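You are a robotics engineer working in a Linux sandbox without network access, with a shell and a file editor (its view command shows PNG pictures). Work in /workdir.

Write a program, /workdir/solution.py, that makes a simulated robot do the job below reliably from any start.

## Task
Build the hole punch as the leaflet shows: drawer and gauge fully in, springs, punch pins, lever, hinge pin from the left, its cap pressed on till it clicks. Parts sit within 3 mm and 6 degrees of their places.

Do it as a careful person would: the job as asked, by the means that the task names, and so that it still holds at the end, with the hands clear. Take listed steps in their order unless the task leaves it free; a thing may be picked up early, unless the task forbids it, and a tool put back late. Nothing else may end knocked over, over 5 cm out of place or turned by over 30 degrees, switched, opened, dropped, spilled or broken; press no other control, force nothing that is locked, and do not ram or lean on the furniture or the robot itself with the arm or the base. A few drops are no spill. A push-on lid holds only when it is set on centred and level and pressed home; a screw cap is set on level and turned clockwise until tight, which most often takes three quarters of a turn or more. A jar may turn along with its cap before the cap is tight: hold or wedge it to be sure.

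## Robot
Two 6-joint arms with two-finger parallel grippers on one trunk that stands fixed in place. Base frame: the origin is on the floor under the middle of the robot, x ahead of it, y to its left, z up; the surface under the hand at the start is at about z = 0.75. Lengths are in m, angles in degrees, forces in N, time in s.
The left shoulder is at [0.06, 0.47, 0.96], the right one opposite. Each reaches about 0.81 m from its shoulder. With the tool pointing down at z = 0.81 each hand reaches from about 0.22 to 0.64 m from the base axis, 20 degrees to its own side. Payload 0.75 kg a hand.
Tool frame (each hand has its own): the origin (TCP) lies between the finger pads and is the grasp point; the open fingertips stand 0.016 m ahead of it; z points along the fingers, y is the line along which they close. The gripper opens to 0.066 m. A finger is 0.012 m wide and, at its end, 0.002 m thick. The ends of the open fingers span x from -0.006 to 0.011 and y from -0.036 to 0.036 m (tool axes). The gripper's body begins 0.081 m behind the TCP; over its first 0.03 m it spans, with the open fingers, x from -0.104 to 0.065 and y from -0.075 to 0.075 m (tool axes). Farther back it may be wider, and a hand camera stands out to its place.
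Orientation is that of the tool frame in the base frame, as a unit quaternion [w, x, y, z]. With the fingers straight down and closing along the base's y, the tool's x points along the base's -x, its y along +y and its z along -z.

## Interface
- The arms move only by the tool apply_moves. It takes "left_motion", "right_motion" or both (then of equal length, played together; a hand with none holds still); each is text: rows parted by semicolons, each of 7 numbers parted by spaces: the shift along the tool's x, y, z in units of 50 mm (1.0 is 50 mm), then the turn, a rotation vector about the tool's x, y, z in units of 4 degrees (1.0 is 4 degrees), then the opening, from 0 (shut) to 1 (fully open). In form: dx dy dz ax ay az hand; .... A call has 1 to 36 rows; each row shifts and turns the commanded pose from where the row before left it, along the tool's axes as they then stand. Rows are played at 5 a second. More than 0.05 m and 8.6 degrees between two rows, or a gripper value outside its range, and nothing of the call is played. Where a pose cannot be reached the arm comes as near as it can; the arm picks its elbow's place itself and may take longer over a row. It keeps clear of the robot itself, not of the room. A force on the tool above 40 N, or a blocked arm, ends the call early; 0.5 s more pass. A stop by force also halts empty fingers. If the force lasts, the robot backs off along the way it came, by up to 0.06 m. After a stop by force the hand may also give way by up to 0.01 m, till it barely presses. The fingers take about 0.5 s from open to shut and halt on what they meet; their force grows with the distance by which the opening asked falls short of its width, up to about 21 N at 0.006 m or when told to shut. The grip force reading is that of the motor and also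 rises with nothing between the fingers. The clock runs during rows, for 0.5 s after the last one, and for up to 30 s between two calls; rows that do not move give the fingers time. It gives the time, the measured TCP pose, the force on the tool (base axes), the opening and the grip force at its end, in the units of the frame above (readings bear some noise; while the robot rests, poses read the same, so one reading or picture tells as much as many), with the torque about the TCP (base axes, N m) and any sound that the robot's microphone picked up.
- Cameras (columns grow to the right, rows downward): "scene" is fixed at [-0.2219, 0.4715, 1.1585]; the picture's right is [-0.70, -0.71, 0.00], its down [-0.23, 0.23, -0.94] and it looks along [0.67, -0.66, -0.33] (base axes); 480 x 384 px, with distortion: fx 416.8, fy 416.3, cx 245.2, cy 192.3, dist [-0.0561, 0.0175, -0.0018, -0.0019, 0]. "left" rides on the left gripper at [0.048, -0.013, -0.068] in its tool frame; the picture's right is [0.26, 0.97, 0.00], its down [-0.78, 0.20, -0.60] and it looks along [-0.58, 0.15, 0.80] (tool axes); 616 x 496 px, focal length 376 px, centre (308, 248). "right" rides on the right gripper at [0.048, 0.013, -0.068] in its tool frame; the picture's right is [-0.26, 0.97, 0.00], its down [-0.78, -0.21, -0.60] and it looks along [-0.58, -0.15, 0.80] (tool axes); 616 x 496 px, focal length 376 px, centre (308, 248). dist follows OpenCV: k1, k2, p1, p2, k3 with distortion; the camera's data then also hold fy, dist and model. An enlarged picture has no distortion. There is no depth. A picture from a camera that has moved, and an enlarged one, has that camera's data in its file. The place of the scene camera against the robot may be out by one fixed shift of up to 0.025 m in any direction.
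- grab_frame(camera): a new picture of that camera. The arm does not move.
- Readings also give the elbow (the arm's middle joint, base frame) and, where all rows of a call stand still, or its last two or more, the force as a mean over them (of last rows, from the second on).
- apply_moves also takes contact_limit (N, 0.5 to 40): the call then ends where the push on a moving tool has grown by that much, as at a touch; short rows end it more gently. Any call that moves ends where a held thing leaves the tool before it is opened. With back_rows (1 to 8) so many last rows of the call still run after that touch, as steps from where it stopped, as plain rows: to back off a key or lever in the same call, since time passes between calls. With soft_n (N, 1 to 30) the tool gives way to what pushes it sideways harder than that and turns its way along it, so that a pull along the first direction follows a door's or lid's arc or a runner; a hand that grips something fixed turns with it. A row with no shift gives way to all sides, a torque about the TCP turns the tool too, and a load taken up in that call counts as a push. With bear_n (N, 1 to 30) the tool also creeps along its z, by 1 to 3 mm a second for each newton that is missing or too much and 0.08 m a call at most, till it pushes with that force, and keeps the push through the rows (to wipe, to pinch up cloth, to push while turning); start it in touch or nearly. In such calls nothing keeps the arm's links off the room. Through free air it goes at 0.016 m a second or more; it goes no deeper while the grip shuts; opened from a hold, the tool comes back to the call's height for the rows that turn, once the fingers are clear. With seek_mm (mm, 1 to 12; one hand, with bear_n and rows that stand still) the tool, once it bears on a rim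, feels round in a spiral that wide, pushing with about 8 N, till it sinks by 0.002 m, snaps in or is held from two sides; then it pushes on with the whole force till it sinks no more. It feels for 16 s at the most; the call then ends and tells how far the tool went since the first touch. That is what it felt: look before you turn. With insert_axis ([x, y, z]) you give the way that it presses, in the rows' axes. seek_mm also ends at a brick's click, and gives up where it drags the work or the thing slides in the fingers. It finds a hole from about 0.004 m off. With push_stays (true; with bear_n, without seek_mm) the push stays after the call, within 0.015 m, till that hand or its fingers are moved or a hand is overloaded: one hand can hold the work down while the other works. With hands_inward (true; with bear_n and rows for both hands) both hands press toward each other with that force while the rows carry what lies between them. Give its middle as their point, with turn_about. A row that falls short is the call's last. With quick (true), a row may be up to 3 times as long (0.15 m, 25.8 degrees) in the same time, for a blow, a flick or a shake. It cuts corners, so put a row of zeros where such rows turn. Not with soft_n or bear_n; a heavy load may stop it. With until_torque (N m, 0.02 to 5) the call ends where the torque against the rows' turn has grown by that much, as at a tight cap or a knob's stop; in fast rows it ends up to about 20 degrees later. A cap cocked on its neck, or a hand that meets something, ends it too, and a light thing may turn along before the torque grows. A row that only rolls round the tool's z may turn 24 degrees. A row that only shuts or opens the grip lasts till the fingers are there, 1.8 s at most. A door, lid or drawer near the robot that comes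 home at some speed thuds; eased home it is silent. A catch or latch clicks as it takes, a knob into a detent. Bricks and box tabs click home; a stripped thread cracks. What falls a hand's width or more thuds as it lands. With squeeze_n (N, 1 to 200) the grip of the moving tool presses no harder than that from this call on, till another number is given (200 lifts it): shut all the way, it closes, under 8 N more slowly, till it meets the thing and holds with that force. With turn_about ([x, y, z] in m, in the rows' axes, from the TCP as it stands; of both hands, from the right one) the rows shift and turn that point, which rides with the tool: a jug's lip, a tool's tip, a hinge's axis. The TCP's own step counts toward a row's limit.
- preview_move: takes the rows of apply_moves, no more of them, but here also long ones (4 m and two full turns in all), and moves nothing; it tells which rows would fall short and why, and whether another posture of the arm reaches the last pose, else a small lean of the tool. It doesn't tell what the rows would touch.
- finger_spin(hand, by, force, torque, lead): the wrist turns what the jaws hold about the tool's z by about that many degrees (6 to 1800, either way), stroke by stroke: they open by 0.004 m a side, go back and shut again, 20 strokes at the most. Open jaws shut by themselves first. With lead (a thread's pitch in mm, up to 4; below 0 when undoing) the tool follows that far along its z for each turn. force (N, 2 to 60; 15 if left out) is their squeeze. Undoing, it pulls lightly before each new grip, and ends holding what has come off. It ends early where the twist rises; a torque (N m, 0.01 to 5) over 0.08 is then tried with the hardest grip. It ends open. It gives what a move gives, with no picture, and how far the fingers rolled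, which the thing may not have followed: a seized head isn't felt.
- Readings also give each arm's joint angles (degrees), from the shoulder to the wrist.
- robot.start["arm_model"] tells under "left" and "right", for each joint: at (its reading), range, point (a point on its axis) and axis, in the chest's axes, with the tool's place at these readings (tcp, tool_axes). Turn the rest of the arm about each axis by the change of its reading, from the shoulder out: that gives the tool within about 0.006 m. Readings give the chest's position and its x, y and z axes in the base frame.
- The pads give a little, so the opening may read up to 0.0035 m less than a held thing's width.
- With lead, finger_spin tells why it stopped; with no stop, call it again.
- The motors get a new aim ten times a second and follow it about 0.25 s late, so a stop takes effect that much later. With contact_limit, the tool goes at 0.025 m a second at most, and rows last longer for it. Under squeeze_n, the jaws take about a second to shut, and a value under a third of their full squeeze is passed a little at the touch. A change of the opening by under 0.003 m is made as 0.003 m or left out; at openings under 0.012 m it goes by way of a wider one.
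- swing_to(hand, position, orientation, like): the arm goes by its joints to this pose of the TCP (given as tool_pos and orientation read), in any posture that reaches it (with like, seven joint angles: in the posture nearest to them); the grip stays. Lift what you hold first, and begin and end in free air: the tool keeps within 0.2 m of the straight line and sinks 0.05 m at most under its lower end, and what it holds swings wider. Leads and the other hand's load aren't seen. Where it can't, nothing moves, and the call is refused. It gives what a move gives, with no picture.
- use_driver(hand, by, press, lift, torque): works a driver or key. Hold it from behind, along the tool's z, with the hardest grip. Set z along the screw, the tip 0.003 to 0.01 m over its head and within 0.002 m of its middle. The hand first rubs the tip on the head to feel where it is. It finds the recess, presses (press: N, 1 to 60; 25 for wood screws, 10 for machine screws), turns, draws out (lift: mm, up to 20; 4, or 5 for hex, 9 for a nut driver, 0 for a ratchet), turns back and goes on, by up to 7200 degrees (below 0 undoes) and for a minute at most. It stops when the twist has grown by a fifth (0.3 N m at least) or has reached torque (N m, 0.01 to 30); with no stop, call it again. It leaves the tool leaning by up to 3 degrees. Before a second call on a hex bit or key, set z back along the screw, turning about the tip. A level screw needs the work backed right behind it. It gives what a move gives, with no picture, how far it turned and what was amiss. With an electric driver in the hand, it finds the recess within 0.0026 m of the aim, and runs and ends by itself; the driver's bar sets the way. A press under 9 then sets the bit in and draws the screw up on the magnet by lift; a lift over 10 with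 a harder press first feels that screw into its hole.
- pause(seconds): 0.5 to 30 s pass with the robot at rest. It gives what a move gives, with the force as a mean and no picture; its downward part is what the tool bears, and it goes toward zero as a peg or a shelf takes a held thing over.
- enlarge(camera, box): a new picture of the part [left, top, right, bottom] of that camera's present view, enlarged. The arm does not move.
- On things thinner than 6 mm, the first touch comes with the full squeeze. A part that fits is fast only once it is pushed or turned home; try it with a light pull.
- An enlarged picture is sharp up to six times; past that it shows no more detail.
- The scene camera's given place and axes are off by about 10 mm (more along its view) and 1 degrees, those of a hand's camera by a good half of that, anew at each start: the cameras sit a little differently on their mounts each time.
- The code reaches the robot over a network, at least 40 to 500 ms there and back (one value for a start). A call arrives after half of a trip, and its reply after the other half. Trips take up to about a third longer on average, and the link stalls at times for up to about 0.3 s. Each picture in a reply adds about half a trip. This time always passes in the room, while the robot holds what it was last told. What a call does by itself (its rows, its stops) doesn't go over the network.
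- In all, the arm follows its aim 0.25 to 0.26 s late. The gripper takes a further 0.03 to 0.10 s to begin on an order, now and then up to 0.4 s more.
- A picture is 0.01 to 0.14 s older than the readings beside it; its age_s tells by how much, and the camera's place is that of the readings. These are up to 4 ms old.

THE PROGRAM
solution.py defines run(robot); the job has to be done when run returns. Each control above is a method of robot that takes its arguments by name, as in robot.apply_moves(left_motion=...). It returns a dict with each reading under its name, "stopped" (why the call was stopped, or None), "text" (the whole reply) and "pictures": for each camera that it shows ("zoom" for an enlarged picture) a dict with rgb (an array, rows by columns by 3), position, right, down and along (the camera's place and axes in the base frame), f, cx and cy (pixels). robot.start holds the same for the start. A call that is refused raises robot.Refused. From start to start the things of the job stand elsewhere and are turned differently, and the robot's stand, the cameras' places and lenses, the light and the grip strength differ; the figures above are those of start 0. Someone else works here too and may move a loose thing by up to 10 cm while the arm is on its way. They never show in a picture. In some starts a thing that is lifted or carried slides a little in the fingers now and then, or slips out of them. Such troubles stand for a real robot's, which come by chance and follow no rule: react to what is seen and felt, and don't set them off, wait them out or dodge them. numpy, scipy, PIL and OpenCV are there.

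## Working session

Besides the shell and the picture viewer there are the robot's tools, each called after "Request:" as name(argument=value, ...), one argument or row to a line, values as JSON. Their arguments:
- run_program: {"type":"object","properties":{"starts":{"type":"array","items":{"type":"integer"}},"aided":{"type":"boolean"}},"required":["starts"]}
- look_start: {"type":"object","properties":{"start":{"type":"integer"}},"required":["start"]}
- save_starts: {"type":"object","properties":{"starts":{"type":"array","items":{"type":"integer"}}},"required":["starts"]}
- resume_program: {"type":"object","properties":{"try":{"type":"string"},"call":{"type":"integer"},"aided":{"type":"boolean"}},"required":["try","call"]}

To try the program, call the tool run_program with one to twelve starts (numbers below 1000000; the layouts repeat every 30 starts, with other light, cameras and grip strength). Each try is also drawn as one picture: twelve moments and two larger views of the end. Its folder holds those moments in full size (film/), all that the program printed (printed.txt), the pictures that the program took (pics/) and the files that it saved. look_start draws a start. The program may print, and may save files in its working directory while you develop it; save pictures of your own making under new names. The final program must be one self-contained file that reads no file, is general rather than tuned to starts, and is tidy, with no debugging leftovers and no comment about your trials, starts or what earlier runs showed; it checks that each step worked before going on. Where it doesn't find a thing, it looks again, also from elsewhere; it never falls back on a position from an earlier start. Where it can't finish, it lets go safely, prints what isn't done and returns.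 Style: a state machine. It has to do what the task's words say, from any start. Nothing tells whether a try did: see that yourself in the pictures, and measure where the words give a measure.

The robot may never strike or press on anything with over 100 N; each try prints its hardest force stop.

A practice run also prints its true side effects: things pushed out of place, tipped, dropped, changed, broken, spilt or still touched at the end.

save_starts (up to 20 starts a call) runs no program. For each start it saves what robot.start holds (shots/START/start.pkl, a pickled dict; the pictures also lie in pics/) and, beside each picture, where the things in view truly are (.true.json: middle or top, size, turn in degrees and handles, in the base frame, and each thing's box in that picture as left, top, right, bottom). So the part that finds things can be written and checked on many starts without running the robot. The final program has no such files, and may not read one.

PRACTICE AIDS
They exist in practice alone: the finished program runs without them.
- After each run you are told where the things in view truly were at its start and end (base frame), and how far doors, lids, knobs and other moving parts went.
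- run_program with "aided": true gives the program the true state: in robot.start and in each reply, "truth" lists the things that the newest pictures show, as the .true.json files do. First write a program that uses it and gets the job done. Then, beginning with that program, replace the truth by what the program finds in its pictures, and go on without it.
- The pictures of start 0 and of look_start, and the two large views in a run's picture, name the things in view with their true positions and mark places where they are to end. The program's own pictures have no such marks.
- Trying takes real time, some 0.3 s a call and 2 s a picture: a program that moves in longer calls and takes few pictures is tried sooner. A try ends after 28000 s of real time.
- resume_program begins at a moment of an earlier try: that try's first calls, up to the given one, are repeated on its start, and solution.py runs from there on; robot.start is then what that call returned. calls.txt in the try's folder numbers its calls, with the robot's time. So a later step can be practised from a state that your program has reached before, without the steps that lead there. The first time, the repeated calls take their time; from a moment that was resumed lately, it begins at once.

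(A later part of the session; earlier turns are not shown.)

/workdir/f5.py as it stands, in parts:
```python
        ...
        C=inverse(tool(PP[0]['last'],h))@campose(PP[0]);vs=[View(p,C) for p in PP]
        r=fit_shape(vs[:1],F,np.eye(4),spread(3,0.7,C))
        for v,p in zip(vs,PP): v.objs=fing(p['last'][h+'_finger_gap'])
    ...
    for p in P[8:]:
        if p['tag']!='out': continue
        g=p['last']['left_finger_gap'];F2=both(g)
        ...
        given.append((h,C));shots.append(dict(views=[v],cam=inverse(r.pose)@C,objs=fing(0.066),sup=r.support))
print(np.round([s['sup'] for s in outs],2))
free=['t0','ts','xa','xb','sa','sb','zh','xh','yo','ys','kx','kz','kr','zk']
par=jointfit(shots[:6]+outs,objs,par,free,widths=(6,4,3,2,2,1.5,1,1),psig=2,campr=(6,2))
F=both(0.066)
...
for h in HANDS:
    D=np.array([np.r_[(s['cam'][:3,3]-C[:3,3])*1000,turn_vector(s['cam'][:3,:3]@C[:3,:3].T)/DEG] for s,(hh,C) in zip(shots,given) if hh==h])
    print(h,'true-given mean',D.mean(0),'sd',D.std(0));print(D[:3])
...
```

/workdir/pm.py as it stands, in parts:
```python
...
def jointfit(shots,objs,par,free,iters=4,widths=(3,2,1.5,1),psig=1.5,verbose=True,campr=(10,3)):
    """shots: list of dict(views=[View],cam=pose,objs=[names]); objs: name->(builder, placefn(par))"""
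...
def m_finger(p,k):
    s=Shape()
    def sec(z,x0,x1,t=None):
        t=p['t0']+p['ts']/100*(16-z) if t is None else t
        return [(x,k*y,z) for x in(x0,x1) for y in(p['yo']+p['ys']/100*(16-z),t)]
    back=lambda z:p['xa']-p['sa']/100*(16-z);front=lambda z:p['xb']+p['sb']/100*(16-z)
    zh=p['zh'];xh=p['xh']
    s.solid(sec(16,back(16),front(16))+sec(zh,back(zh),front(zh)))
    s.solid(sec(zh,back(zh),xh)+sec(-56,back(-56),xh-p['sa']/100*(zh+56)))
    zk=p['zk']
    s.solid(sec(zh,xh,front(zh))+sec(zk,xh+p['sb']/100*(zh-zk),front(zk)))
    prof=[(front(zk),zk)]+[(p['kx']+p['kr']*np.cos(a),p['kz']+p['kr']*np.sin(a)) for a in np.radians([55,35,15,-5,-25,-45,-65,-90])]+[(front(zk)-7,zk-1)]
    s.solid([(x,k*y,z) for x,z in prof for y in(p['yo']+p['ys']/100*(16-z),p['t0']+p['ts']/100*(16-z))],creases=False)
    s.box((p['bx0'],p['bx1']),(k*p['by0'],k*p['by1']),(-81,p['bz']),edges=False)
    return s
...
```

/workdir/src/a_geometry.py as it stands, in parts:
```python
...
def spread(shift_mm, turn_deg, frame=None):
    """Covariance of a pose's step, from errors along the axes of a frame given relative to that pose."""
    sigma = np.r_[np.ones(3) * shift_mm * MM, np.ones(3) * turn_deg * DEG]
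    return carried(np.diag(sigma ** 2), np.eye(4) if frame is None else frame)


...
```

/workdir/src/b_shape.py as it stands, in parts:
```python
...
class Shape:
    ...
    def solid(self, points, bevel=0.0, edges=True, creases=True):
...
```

View /workdir/pics/a.png

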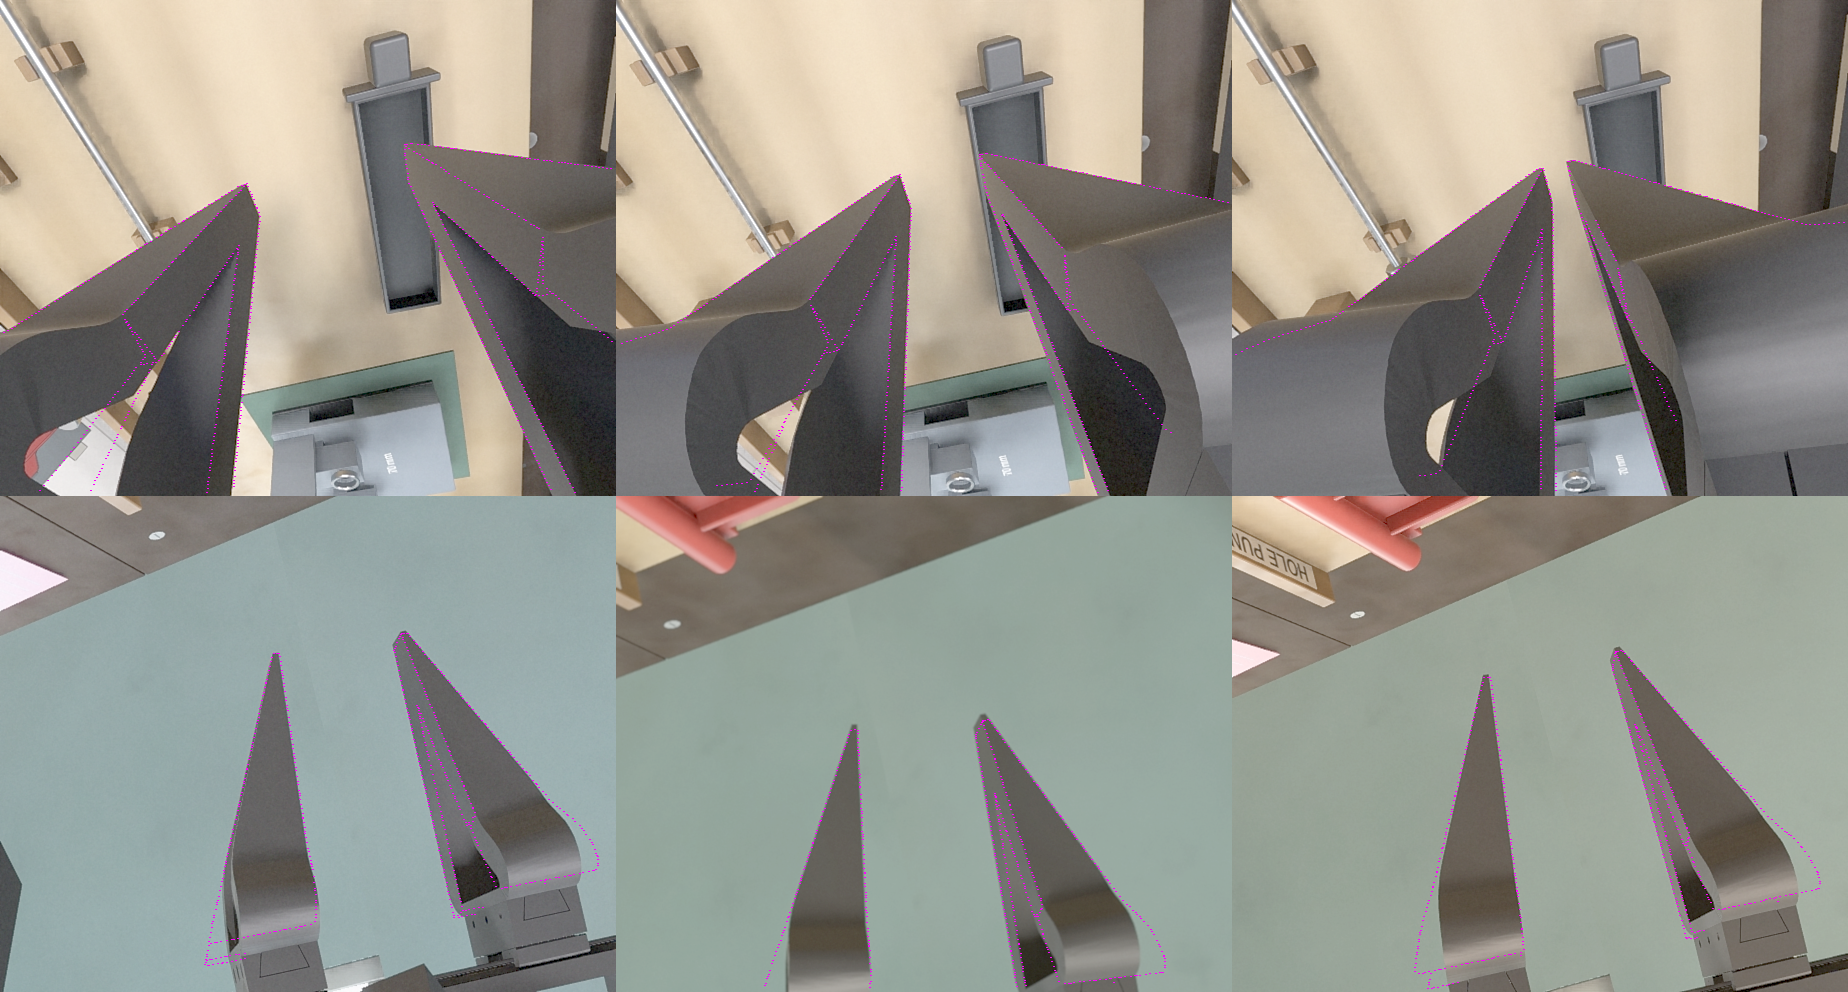

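```bash
cd /workdir; python3 - <<'E'
s=open('pm.py').read()
s=s.replace("s.solid(sec(zh,back(zh),xh)+sec(-56,back(-56),xh-p['sa']/100*(zh+56)))","s.solid(sec(zh,back(zh),xh)+sec(-38,back(-38),xh-p['sh']/100*(zh+38)))")
s=s.replace("sec(zk,xh+p['sb']/100*(zh-zk),front(zk)))","sec(zk,xh+p['sg']/100*(zh-zk),front(zk)))")
s=s.replace("p['t0']+p['ts']/100*(16-z))],creases=False)","p['t0']+p['ts']/100*(16-zk))],edges=False)")
open('pm.py','w').write(s)
s=open('f5.py').read()
s=s.replace(s.split('\n')[1],"par={'t0': 1.87, 'ts': 43.55, 'yo': 0.08, 'ys': 9.74, 'xa': -1, 'xb': 9, 'sa': 35.5,'sh':35.5,'sg':19.4, 'sb': 19.4, 'zh': -1.73, 'xh': 2.8, 'zk': -38., 'kx': 18, 'kz': -48.84, 'kr': 8.51, 'bx0': -18.0, 'bx1': 20.0, 'by0': 7.0, 'by1': 25.0, 'bz': -57.0}")
s=s.replace("'kx','kz','kr','zk']","'sh','sg']").replace("par=jointfit(shots[:6]+outs,objs,par,free,widths=(6,4,3,2,2,1.5,1,1),psig=2,campr=(6,2))","print(np.round([s['sup'] for s in shots],2));par=jointfit(shots[:6]+[s for s in shots[6:] if s['sup']>0.6],objs,par,free,widths=(3,2,1.5,1,1),psig=2,campr=(5,1))")
s=s.replace("spread(3,0.7,C)","spread(4,0.7,C)").replace("if p['tag']!='out': continue","continue").replace("print(np.round([s['sup'] for s in outs],2))","").replace("for s,(hh,C) in zip(shots,given) if hh==h]","for s,(hh,C) in zip(shots,given) if hh==h and s['sup']>0.6]")
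open('f5.py','w').write(s)
E
time python3 f5.py
```

```text
[0.68 0.67 0.65 0.43 0.66 0.71 0.75 0.62 0.39 0.64 0.56 0.35 0.65 0.72 0.57 0.73 0.64 0.66 0.44 0.66 0.81 0.68 0.73 0.77 0.36 0.85 0.59 0.8  0.26 0.84 0.82 0.48 0.32
 0.73 0.47 0.79 0.62 0.81 0.42 0.67 0.61 0.72 0.69 0.76 0.64 0.83 0.68 0.84 0.61 0.73 0.81 0.74 0.44 0.68 0.71 0.36 0.74 0.31 0.6  0.63 0.67 0.46 0.77 0.76 0.71 0.85]
support 0.662 t0=1.72 ts=44.18 xa=-0.85(±0.6) xb=9.21(±0.6) sa=35.94 sb=19.21 zh=-1.86 xh=2.92(±0.6) yo=0.11 ys=9.63 sh=36.10 sg=19.40
[0.77 0.63 0.39 0.64 0.57 0.35 0.66 0.72 0.58 0.74 0.65 0.67 0.42 0.68 0.82 0.68 0.75 0.77 0.37 0.86 0.6  0.82 0.26 0.86 0.83 0.47 0.26 0.74 0.42 0.8  0.62 0.82 0.61
 0.67 0.61 0.71 0.69 0.77 0.63 0.84 0.69 0.85 0.62 0.73 0.82 0.75 0.43 0.69 0.73 0.36 0.74 0.33 0.61 0.64 0.68 0.48 0.78 0.78 0.73 0.85]
{'t0': 1.72, 'ts': 44.18, 'yo': 0.11, 'ys': 9.63, 'xa': -0.85, 'xb': 9.21, 'sa': 35.94, 'sh': 36.1, 'sg': 19.4, 'sb': 19.21, 'zh': -1.86, 'xh': 2.92, 'zk': -38.0, 'kx': 18.0, 'kz': -48.84, 'kr': 8.51, 'bx0': -18.0, 'bx1': 20.0, 'by0': 7.0, 'by1': 25.0, 'bz': -57.0}
left true-given mean [-0.124  1.258 -0.669  0.04   0.293  0.021] sd [3.574 3.234 5.888 0.362 0.376 0.411]
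[[-2.591  6.069  2.435 -0.36   0.764  0.594]
 [ 4.347 -1.159 -7.651  0.176 -0.549  0.263]
 [ 5.112  3.817 -9.298 -0.135  0.472 -0.261]]
right true-given mean [ 1.111 -0.659 -0.236 -0.025  0.279 -0.059] sd [3.407 2.93  4.913 0.287 0.383 0.371]
[[-0.67  -3.985 -2.969  0.268  0.174  0.189]
 [-2.274  1.564  2.828  0.017  0.282 -0.415]
 [ 0.662  0.57  -8.006 -0.079 -0.114 -0.22 ]]
real	0m14.474s
user	0m24.668s
sys	0m1.372s
```

```bash
cd /workdir; ls; ls src runs; wc -l src/* dev.py pm.py lib1.py; cat src/a_geometry.py
```

```text
an2.py
ba0.py
cams0.pkl
dev.py
e1.py
e2.py
e3.py
e4.py
e5.py
f1.py
f2.py
f3.py
f4.py
f5.py
fit1.pkl
lib0.py
lib1.py
mont.py
pics
pm.py
runs
shots
solution.py
src
start0
tab.py
tab.txt
tab2.py
views.py
runs:
002_start1
004_start0
005_start0
005_start7
006_start0
007_start0
008_start10
008_start3
008_start4

src:
a_geometry.py
b_shape.py
d_vision.py
  111 src/a_geometry.py
  123 src/b_shape.py
  159 src/d_vision.py
   22 dev.py
   94 pm.py
   79 lib1.py
  588 total
"""Builds the hole punch with two arms, guided by the hand cameras.

Every thing is described by a small solid model. Its edges are fitted to the pictures, which gives
the pose of the cameras over the parts board and the pose of each part, lying or held.
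Poses are 4 x 4 matrices in metres; the models are written in millimetres.
"""
import itertools

import cv2
import numpy as np
from scipy.spatial import ConvexHull
from scipy.spatial.transform import Rotation

MM = 0.001
DEG = np.pi / 180
X, Y, Z = np.eye(3)
HANDS = ("left", "right")


# ---------------------------------------------------------------- geometry

def unit(v):
    v = np.asarray(v, float)
    return v / (np.linalg.norm(v, axis=-1, keepdims=True) + 1e-12)


def skew(v):
    return np.array([[0, -v[2], v[1]], [v[2], 0, -v[0]], [-v[1], v[0], 0]])


def turn(vector):
    """Rotation matrix of a rotation vector."""
    angle = np.sqrt(np.dot(vector, vector))
    k = skew(vector)
    if angle < 1e-9:
        return np.eye(3) + k
    return np.eye(3) + np.sin(angle) / angle * k + (1 - np.cos(angle)) / angle ** 2 * k @ k


def turn_vector(rotation):
    return cv2.Rodrigues(np.ascontiguousarray(rotation))[0].ravel() if np.trace(rotation) < 2.99 else 0.5 * np.array(
        [rotation[2, 1] - rotation[1, 2], rotation[0, 2] - rotation[2, 0], rotation[1, 0] - rotation[0, 1]])


def turn_onto(a, b):
    """The shortest rotation that takes direction a to direction b."""
    axis = np.cross(a, b)
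    return turn(unit(axis) * np.arctan2(np.linalg.norm(axis), np.dot(a, b)))


def pose(position=(0, 0, 0), rotation=None):
    m = np.eye(4)
    m[:3, 3] = position
    if rotation is not None:
        m[:3, :3] = rotation
    return m


def at(x=0.0, y=0.0, z=0.0, yaw=0.0):
    """A pose from millimetres and a turn about z in degrees."""
    return pose(np.array([x, y, z]) * MM, turn(Z * yaw * DEG))


def inverse(m):
    return pose(-m[:3, :3].T @ m[:3, 3], m[:3, :3].T)


def moved(m, shift):
    return pose(m[:3, 3] + shift, m[:3, :3])


def apply(m, points):
    return np.asarray(points) @ m[:3, :3].T + m[:3, 3]


def stepped(m, step):
    """The pose after a shift and a turn along its own axes."""
    return m @ pose(step[:3], turn(step[3:]))


def difference(a, b):
    """The step, along the axes of a, that leads from a to b."""
    d = inverse(a) @ b
    return np.r_[d[:3, 3], turn_vector(d[:3, :3])]


def between(a, b, share):
    return stepped(a, difference(a, b) * share)


def spread(shift_mm, turn_deg, frame=None):
    """Covariance of a pose's step, from errors along the axes of a frame given relative to that pose."""
    sigma = np.r_[np.ones(3) * shift_mm * MM, np.ones(3) * turn_deg * DEG]
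    return carried(np.diag(sigma ** 2), np.eye(4) if frame is None else frame)


def carried(covariance, frame):
    """Covariance of a pose that is rigidly joined to an uncertain frame, given relative to that pose."""
    r = frame[:3, :3]
    lever = np.block([[r, skew(frame[:3, 3]) @ r], [np.zeros((3, 3)), r]])
    return lever @ covariance @ lever.T


def yaw_of(direction):
    return np.arctan2(direction[1], direction[0]) / DEG


def angle_between(a, b):
    return np.arccos(np.clip(np.dot(unit(a), unit(b)), -1, 1)) / DEG
```

```bash
cd /workdir; cat src/b_shape.py; cat src/d_vision.py
```

```text
# ---------------------------------------------------------------- solid models

def circle(radius, centre=(0, 0), sides=24, phase=0.5):
    angles = (np.arange(sides) + phase) * 2 * np.pi / sides
    return np.c_[np.cos(angles), np.sin(angles)] * radius + centre


def octagon(across_flats):
    return circle(across_flats / 2 / np.cos(np.pi / 8), sides=8)


def rectangle(a, b):
    return np.array([[a[0], b[0]], [a[1], b[0]], [a[1], b[1]], [a[0], b[1]]], float)


def layer(outline, level, axis=2):
    """A flat outline placed at a level along an axis."""
    return np.insert(np.asarray(outline, float), axis, level, axis=1)


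class Shape:
    """A union of convex solids with lines drawn on them; knows which of its edges a camera sees."""

    def __init__(self):
        self.corners = np.zeros((0, 3))
        self.solids = []
        self.lines = []

    def _add_corners(self, points):
        first = len(self.corners)
        self.corners = np.vstack([self.corners, np.asarray(points, float) * MM])
        return first

    def solid(self, points, bevel=0.0, edges=True, creases=True):
        first = self._add_corners(points)
        hull = ConvexHull(self.corners[first:])
        planes = hull.equations
        self.solids.append(planes[np.unique(planes.round(5), axis=0, return_index=True)[1]])
        for face, others in enumerate(hull.neighbors if edges else []):
            for k, other in enumerate(others):
                bend = planes[face, :3] @ planes[other, :3]
                if other > face and bend < 0.9999:
                    i, j = np.delete(hull.simplices[face], k) + first
                    crease = creases and bend < 0.9
                    self.lines.append((i, j, planes[face, :3], planes[other, :3], bevel * MM * (bend < 0.9), crease, False))
        return self

    def prism(self, outline, span, axis=2, **options):
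        return self.solid(np.vstack([layer(outline, level, axis) for level in span]), **options)

    def box(self, x, y, z, **options):
        return self.prism(rectangle(sorted(x), sorted(y)), z, **options)

    def lathe(self, profile, centre=(0, 0), axis=2, sides=24, **options):
        """A convex round solid from pairs of level and radius."""
        return self.solid(np.vstack([layer(circle(r, centre, sides), level, axis) for level, r in profile]), **options)

    def draw(self, outline, level, axis=2, facing=1):
        """A closed line on a face, such as the mouth of a hole."""
        first, count = self._add_corners(layer(outline, level, axis)), len(outline)
        normal = np.eye(3)[axis] * facing
        self.lines += [(first + k, first + (k + 1) % count, normal, normal, 0.0, True, True) for k in range(count)]
        return self

    def finish(self, spacing=0.5):
        """Samples the edges and drops those that lie within the body or on a flat seam."""
        self.planes = np.vstack(self.solids)
        self.first_plane = np.cumsum([0] + [len(s) for s in self.solids[:-1]])
        self.spacing = spacing * MM
        if not self.lines:
            return self
        i, j, n1, n2, bevel, crease, drawn = (np.array(column) for column in zip(*self.lines))
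        run = self.corners[j] - self.corners[i]
        counts = np.maximum(1, np.round(np.linalg.norm(run, axis=1) / self.spacing)).astype(int)
        line = np.repeat(np.arange(len(i)), counts)
        share = np.concatenate([(np.arange(n) + 0.5) / n for n in counts])
        point = self.corners[i][line] + run[line] * share[:, None]
        n1, n2, bevel, crease, drawn = n1[line], n2[line], bevel[line], crease[line], drawn[line]
        cosine = (n1 * n2).sum(1, keepdims=True)
        along1, along2 = unit(n1 * cosine - n2), unit(n2 * cosine - n1)
        open1 = self.distance(point + (n1 * 0.05 + along1 * 0.1) * MM) > 0
        open2 = self.distance(point + (n2 * 0.05 + along2 * 0.1) * MM) > 0
        free = self.distance(point + unit(n1 + n2) * 0.1 * MM) > 0
        convex = open1 & open2 & free
        hollow = (open1 ^ open2) & ~free & crease & ~drawn
        n1, n2 = (np.where((hollow & open2)[:, None], -n1, n1), np.where((hollow & open1)[:, None], -n2, n2))
        keep = convex | hollow | (drawn & free)
        self.line, self.share, self.ends = line[keep], share[keep], np.c_[i, j]
        self.point, self.tangent, self.n1, self.n2 = point[keep], unit(run)[line][keep], n1[keep], n2[keep]
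        self.bevel, self.crease, self.flat = (bevel * convex)[keep], crease[keep], (hollow | drawn)[keep]
        self.rank = (np.arange(len(self.point)) * 0.6180339887) % 1
        return self

    def distance(self, points):
        """About how far the points are from the body; below zero inside it."""
        heights = points @ self.planes[:, :3].T + self.planes[:, 3]
        return np.maximum.reduceat(heights, self.first_plane, axis=1).min(1)

    def hides(self, eye, points):
        """Tells for each point whether the body lies between it and the eye."""
        start = (self.planes[:, :3] @ eye + self.planes[:, 3]).astype(np.float32)
        rate = ((points - eye) @ self.planes[:, :3].T).astype(np.float32)
        rate[np.abs(rate) < 1e-9] = 1e-9
        crossing = -start / rate
        enter = np.maximum.reduceat(np.where(rate < 0, crossing, 0), self.first_plane, axis=1)
        leave = np.minimum.reduceat(np.where(rate > 0, crossing, 1), self.first_plane, axis=1)
        return (enter < leave).any(1)

    def edges_facing(self, eye):
        """Indices and places of the edge samples that face the eye, and which of them are outlines."""
        sight = unit(eye - self.point)
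        front1, front2 = (self.n1 * sight).sum(1), (self.n2 * sight).sum(1)
        outline = (front1 * front2 < 0) & ~self.flat
        index = np.flatnonzero(outline | (self.crease & (front1 > 0.08) & (front2 > 0.08)))
        middle = unit(self.n1[index] + self.n2[index])
        side = unit(np.cross(self.tangent[index], sight[index]))
        side *= np.sign((side * middle).sum(1))[:, None]
        outward = np.where(outline[index, None], side, middle)
        inset = middle / (middle * self.n1[index]).sum(1, keepdims=True)
        place = self.point[index] + self.bevel[index, None] * (outward - inset)
        return index, place, self.point[index] + middle * 0.15 * MM, outline[index]


# ---------------------------------------------------------------- pictures and fitting

class View:
    """One picture with the camera's pose and the things that may stand in the way."""

    def __init__(self, picture, camera=None):
        self.rgb = picture["rgb"]
        self.f, self.centre = picture["f"], np.array([picture["cx"], picture["cy"]]) - 0.5
        self.size = np.array(self.rgb.shape[1::-1])
        self.camera = camera
        self.screens = []
        self.smooth = cv2.GaussianBlur(np.sqrt(self.rgb.astype(np.float32) + 12) * 20, (0, 0), 0.8)
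        slope = np.linalg.norm(self.smooth[::4, 2::4] - self.smooth[::4, :-2:4], axis=2) / 2
        self.grain = max(0.7, np.median(slope[slope > 0.05]))

    def project(self, points):
        """Pixels of points in the camera's frame."""
        return points[..., :2] / np.maximum(points[..., 2:], 1e-3) * self.f + self.centre

    def pixels(self, points):
        return self.project(apply(inverse(self.camera), points))

    def within(self, pixels, margin=3):
        return ((pixels > margin) & (pixels < self.size - 1 - margin)).all(-1)

    def on_plane(self, pixels, height):
        """Where the rays through the pixels meet a level plane."""
        rays = np.insert((np.asarray(pixels, float) - self.centre) / self.f, 2, 1, axis=-1) @ self.camera[:3, :3].T
        return self.camera[:3, 3] + rays * (height - self.camera[2, 3]) / np.minimum(rays[..., 2:], -1e-3)

    def sample(self, pixels):
        flat = pixels.reshape(len(pixels), -1, 2).astype(np.float32)
        values = cv2.remap(self.smooth, flat, None, cv2.INTER_LINEAR, borderMode=cv2.BORDER_REPLICATE)
        return values.reshape(pixels.shape[:-1] + (3,))

    def hidden(self, points):
        hidden = np.zeros(len(points), bool)
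        for shape, place in self.screens:
            back = inverse(place)
            hidden |= shape.hides(apply(back, self.camera[:3, 3]), apply(back, points))
        return hidden

    def contrast(self, pixels, normals, reach):
        """Edge strength, in units of the grain, along the normals at each pixel from -reach to reach."""
        across = np.arange(-reach - 1, reach + 2)[None, :, None, None] * normals[:, None, None]
        along = np.array([-1.5, 0, 1.5])[None, None, :, None] * (normals[:, ::-1] * [1, -1])[:, None, None]
        profile = self.sample(pixels[:, None, None] + across + along).mean(2)
        return np.linalg.norm(profile[:, 2:] - profile[:, :-2], axis=2) / 2 / self.grain


class Edges:
    """The edge samples of a shape that one view shows, and how they move with the shape's pose."""

    def __init__(self, view, shape, place, step=5.0, most=450):
        relative = inverse(view.camera) @ place
        eye = inverse(relative)[:3, 3]
        index, points, probes, outline = shape.edges_facing(eye)
        local = apply(relative, points)
        pixels = view.project(local)
        run = view.project(local + shape.tangent[index] @ relative[:3, :3].T * shape.spacing) - pixels
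        length = np.linalg.norm(run, axis=1) * view.within(pixels) * (local[:, 2] > 0.02)
        step = max(step, length.sum() / (2.5 * most))
        keep = np.flatnonzero(shape.rank[index] < length / step)
        keep = keep[~shape.hides(eye, probes[keep])]
        keep = keep[~view.hidden(apply(place, probes[keep]))]
        if len(keep) > most:
            keep = keep[np.linspace(0, len(keep) - 1, most).astype(int)]
        self.view, self.count = view, len(keep)
        self.index, self.points, self.pixels, self.outline = index[keep], points[keep], pixels[keep], outline[keep]
        self.normals = unit(run[keep])[:, ::-1] * [1, -1]
        local = local[keep]
        inward = -(self.normals * local[:, :2]).sum(1) / local[:, 2]
        self.gradient = np.c_[self.normals, inward] * view.f / local[:, 2:] @ relative[:3, :3]
        self.jacobian = np.c_[self.gradient, np.cross(self.points, self.gradient)]

    def peaks(self, reach):
        """Offsets and merits of the picture's edges along each sample's normal."""
        strength = self.view.contrast(self.pixels, self.normals, reach + 1)
        before, here, after = strength[:, :-2], strength[:, 1:-1], strength[:, 2:]
        peak = (here >= before) & (here > after) & (here > 1.6)
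        rival = cv2.dilate(strength.astype(np.float32), np.ones((1, 7), np.uint8))[:, 1:-1]
        offsets = np.arange(-reach, reach + 1) + peak * 0.5 * (before - after) / np.minimum(before - 2 * here + after, -1e-6)
        return offsets, peak * (here ** 2 / (here ** 2 + 12)) * (here / (rival + 1e-6))


def nearest_peaks(offsets, merits, expected, width):
    """The best edge near each expected offset, and its merit less the distance."""
    worth = merits * np.exp(-0.5 * ((offsets - expected[:, None]) / width) ** 2)
    best = worth.argmax(1)
    rows = np.arange(len(best))
    return offsets[rows, best], worth[rows, best]


class Fit:
    """A pose found in pictures: how sure it is, and which share of the expected edges was there."""

    def __init__(self, place, covariance, support=0.0, count=0):
        self.pose, self.covariance, self.support, self.count = place, covariance, support, count


def gather_edges(views, shape, place, reach, most=450):
    groups = [group for group in (Edges(view, shape, place, most=most) for view in views) if group.count]
    if sum(group.count for group in groups) < 6:
        return None
    offsets, merits = (np.vstack(part) for part in zip(*(group.peaks(reach) for group in groups)))
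    return np.vstack([group.jacobian for group in groups]), offsets, merits


def best_start(jacobian, offsets, merits, covariance, tries=160):
    """Lets many poses drawn from the covariance slide onto the edges, and gives the best one's step."""
    reach = offsets.shape[1] // 2
    grid = np.arange(-reach, reach + 1)
    values, vectors = np.linalg.eigh(covariance)
    root = vectors * np.sqrt(np.maximum(values, 1e-18))
    basis = jacobian @ root
    draws = np.random.default_rng(0).normal(size=(tries, 6)) * np.linspace(0, 1.5, tries)[:, None] ** 0.5
    rows = np.arange(len(basis))
    for width in (reach / 4 + 1, reach / 8 + 1, 1.5, 1.0):
        worth = merits[:, None, :] * np.exp(-0.5 * ((offsets[:, None, :] - grid[None, :, None]) / width) ** 2)
        aim, weight = np.take_along_axis(offsets, worth.argmax(2), 1), worth.max(2)
        for _ in range(3):
            shift = draws @ basis.T
            cell = np.clip(np.round(shift).astype(int) + reach, 0, 2 * reach)
            w = weight[rows, cell] * (np.abs(shift) < reach + 1)
            normal = np.einsum("kn,ni,nj->kij", w, basis, basis, optimize=True) / (4 * width ** 2) + np.eye(6)
            draws = np.linalg.solve(normal, ((w * aim[rows, cell]) @ basis / (4 * width ** 2))[..., None])[..., 0]
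    shift = draws @ basis.T
    cell = np.clip(np.round(shift).astype(int) + reach, 0, 2 * reach)
    score = (weight[rows, cell] * (np.abs(shift) < reach + 1)).sum(1) - (draws ** 2).sum(1) * (0.3 + len(rows) / 300)
    return root @ draws[score.argmax()]


def fit_shape(views, shape, guess, covariance, start=None, search=True):
    """Fits the shape's edges to the views, held to the guess by the covariance of its step."""
    place = guess if start is None else start
    stiffness = np.linalg.inv(covariance)
    found = gather_edges(views, shape, place, 1, 200)
    if found is None:
        return Fit(guess, covariance)
    if search:
        wander = np.sqrt(np.einsum("ni,ij,nj->n", found[0], covariance, found[0]))
        reach = int(np.clip(2.5 * np.percentile(wander, 80), 5, 40))
        place = stepped(place, best_start(*gather_edges(views, shape, place, reach, 220), covariance))
    for width in (2.5, 1.5, 1.0):
        found = gather_edges(views, shape, place, 6)
        if found is None:
            return Fit(guess, covariance)
        jacobian, offsets, merits = found
        step, pull = np.zeros(6), difference(guess, place)
        for _ in range(5):
            aim, weight = nearest_peaks(offsets, merits, jacobian @ step, width)
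            weighted = jacobian * (weight / (3 * width ** 2))[:, None]
            normal = weighted.T @ jacobian + stiffness
            step = np.linalg.solve(normal, weighted.T @ aim - stiffness @ pull)
        place = stepped(place, step)
    support = nearest_peaks(offsets, merits, jacobian @ step, 1.3)[1].mean()
    return Fit(place, np.linalg.inv(normal), support, len(jacobian))
```

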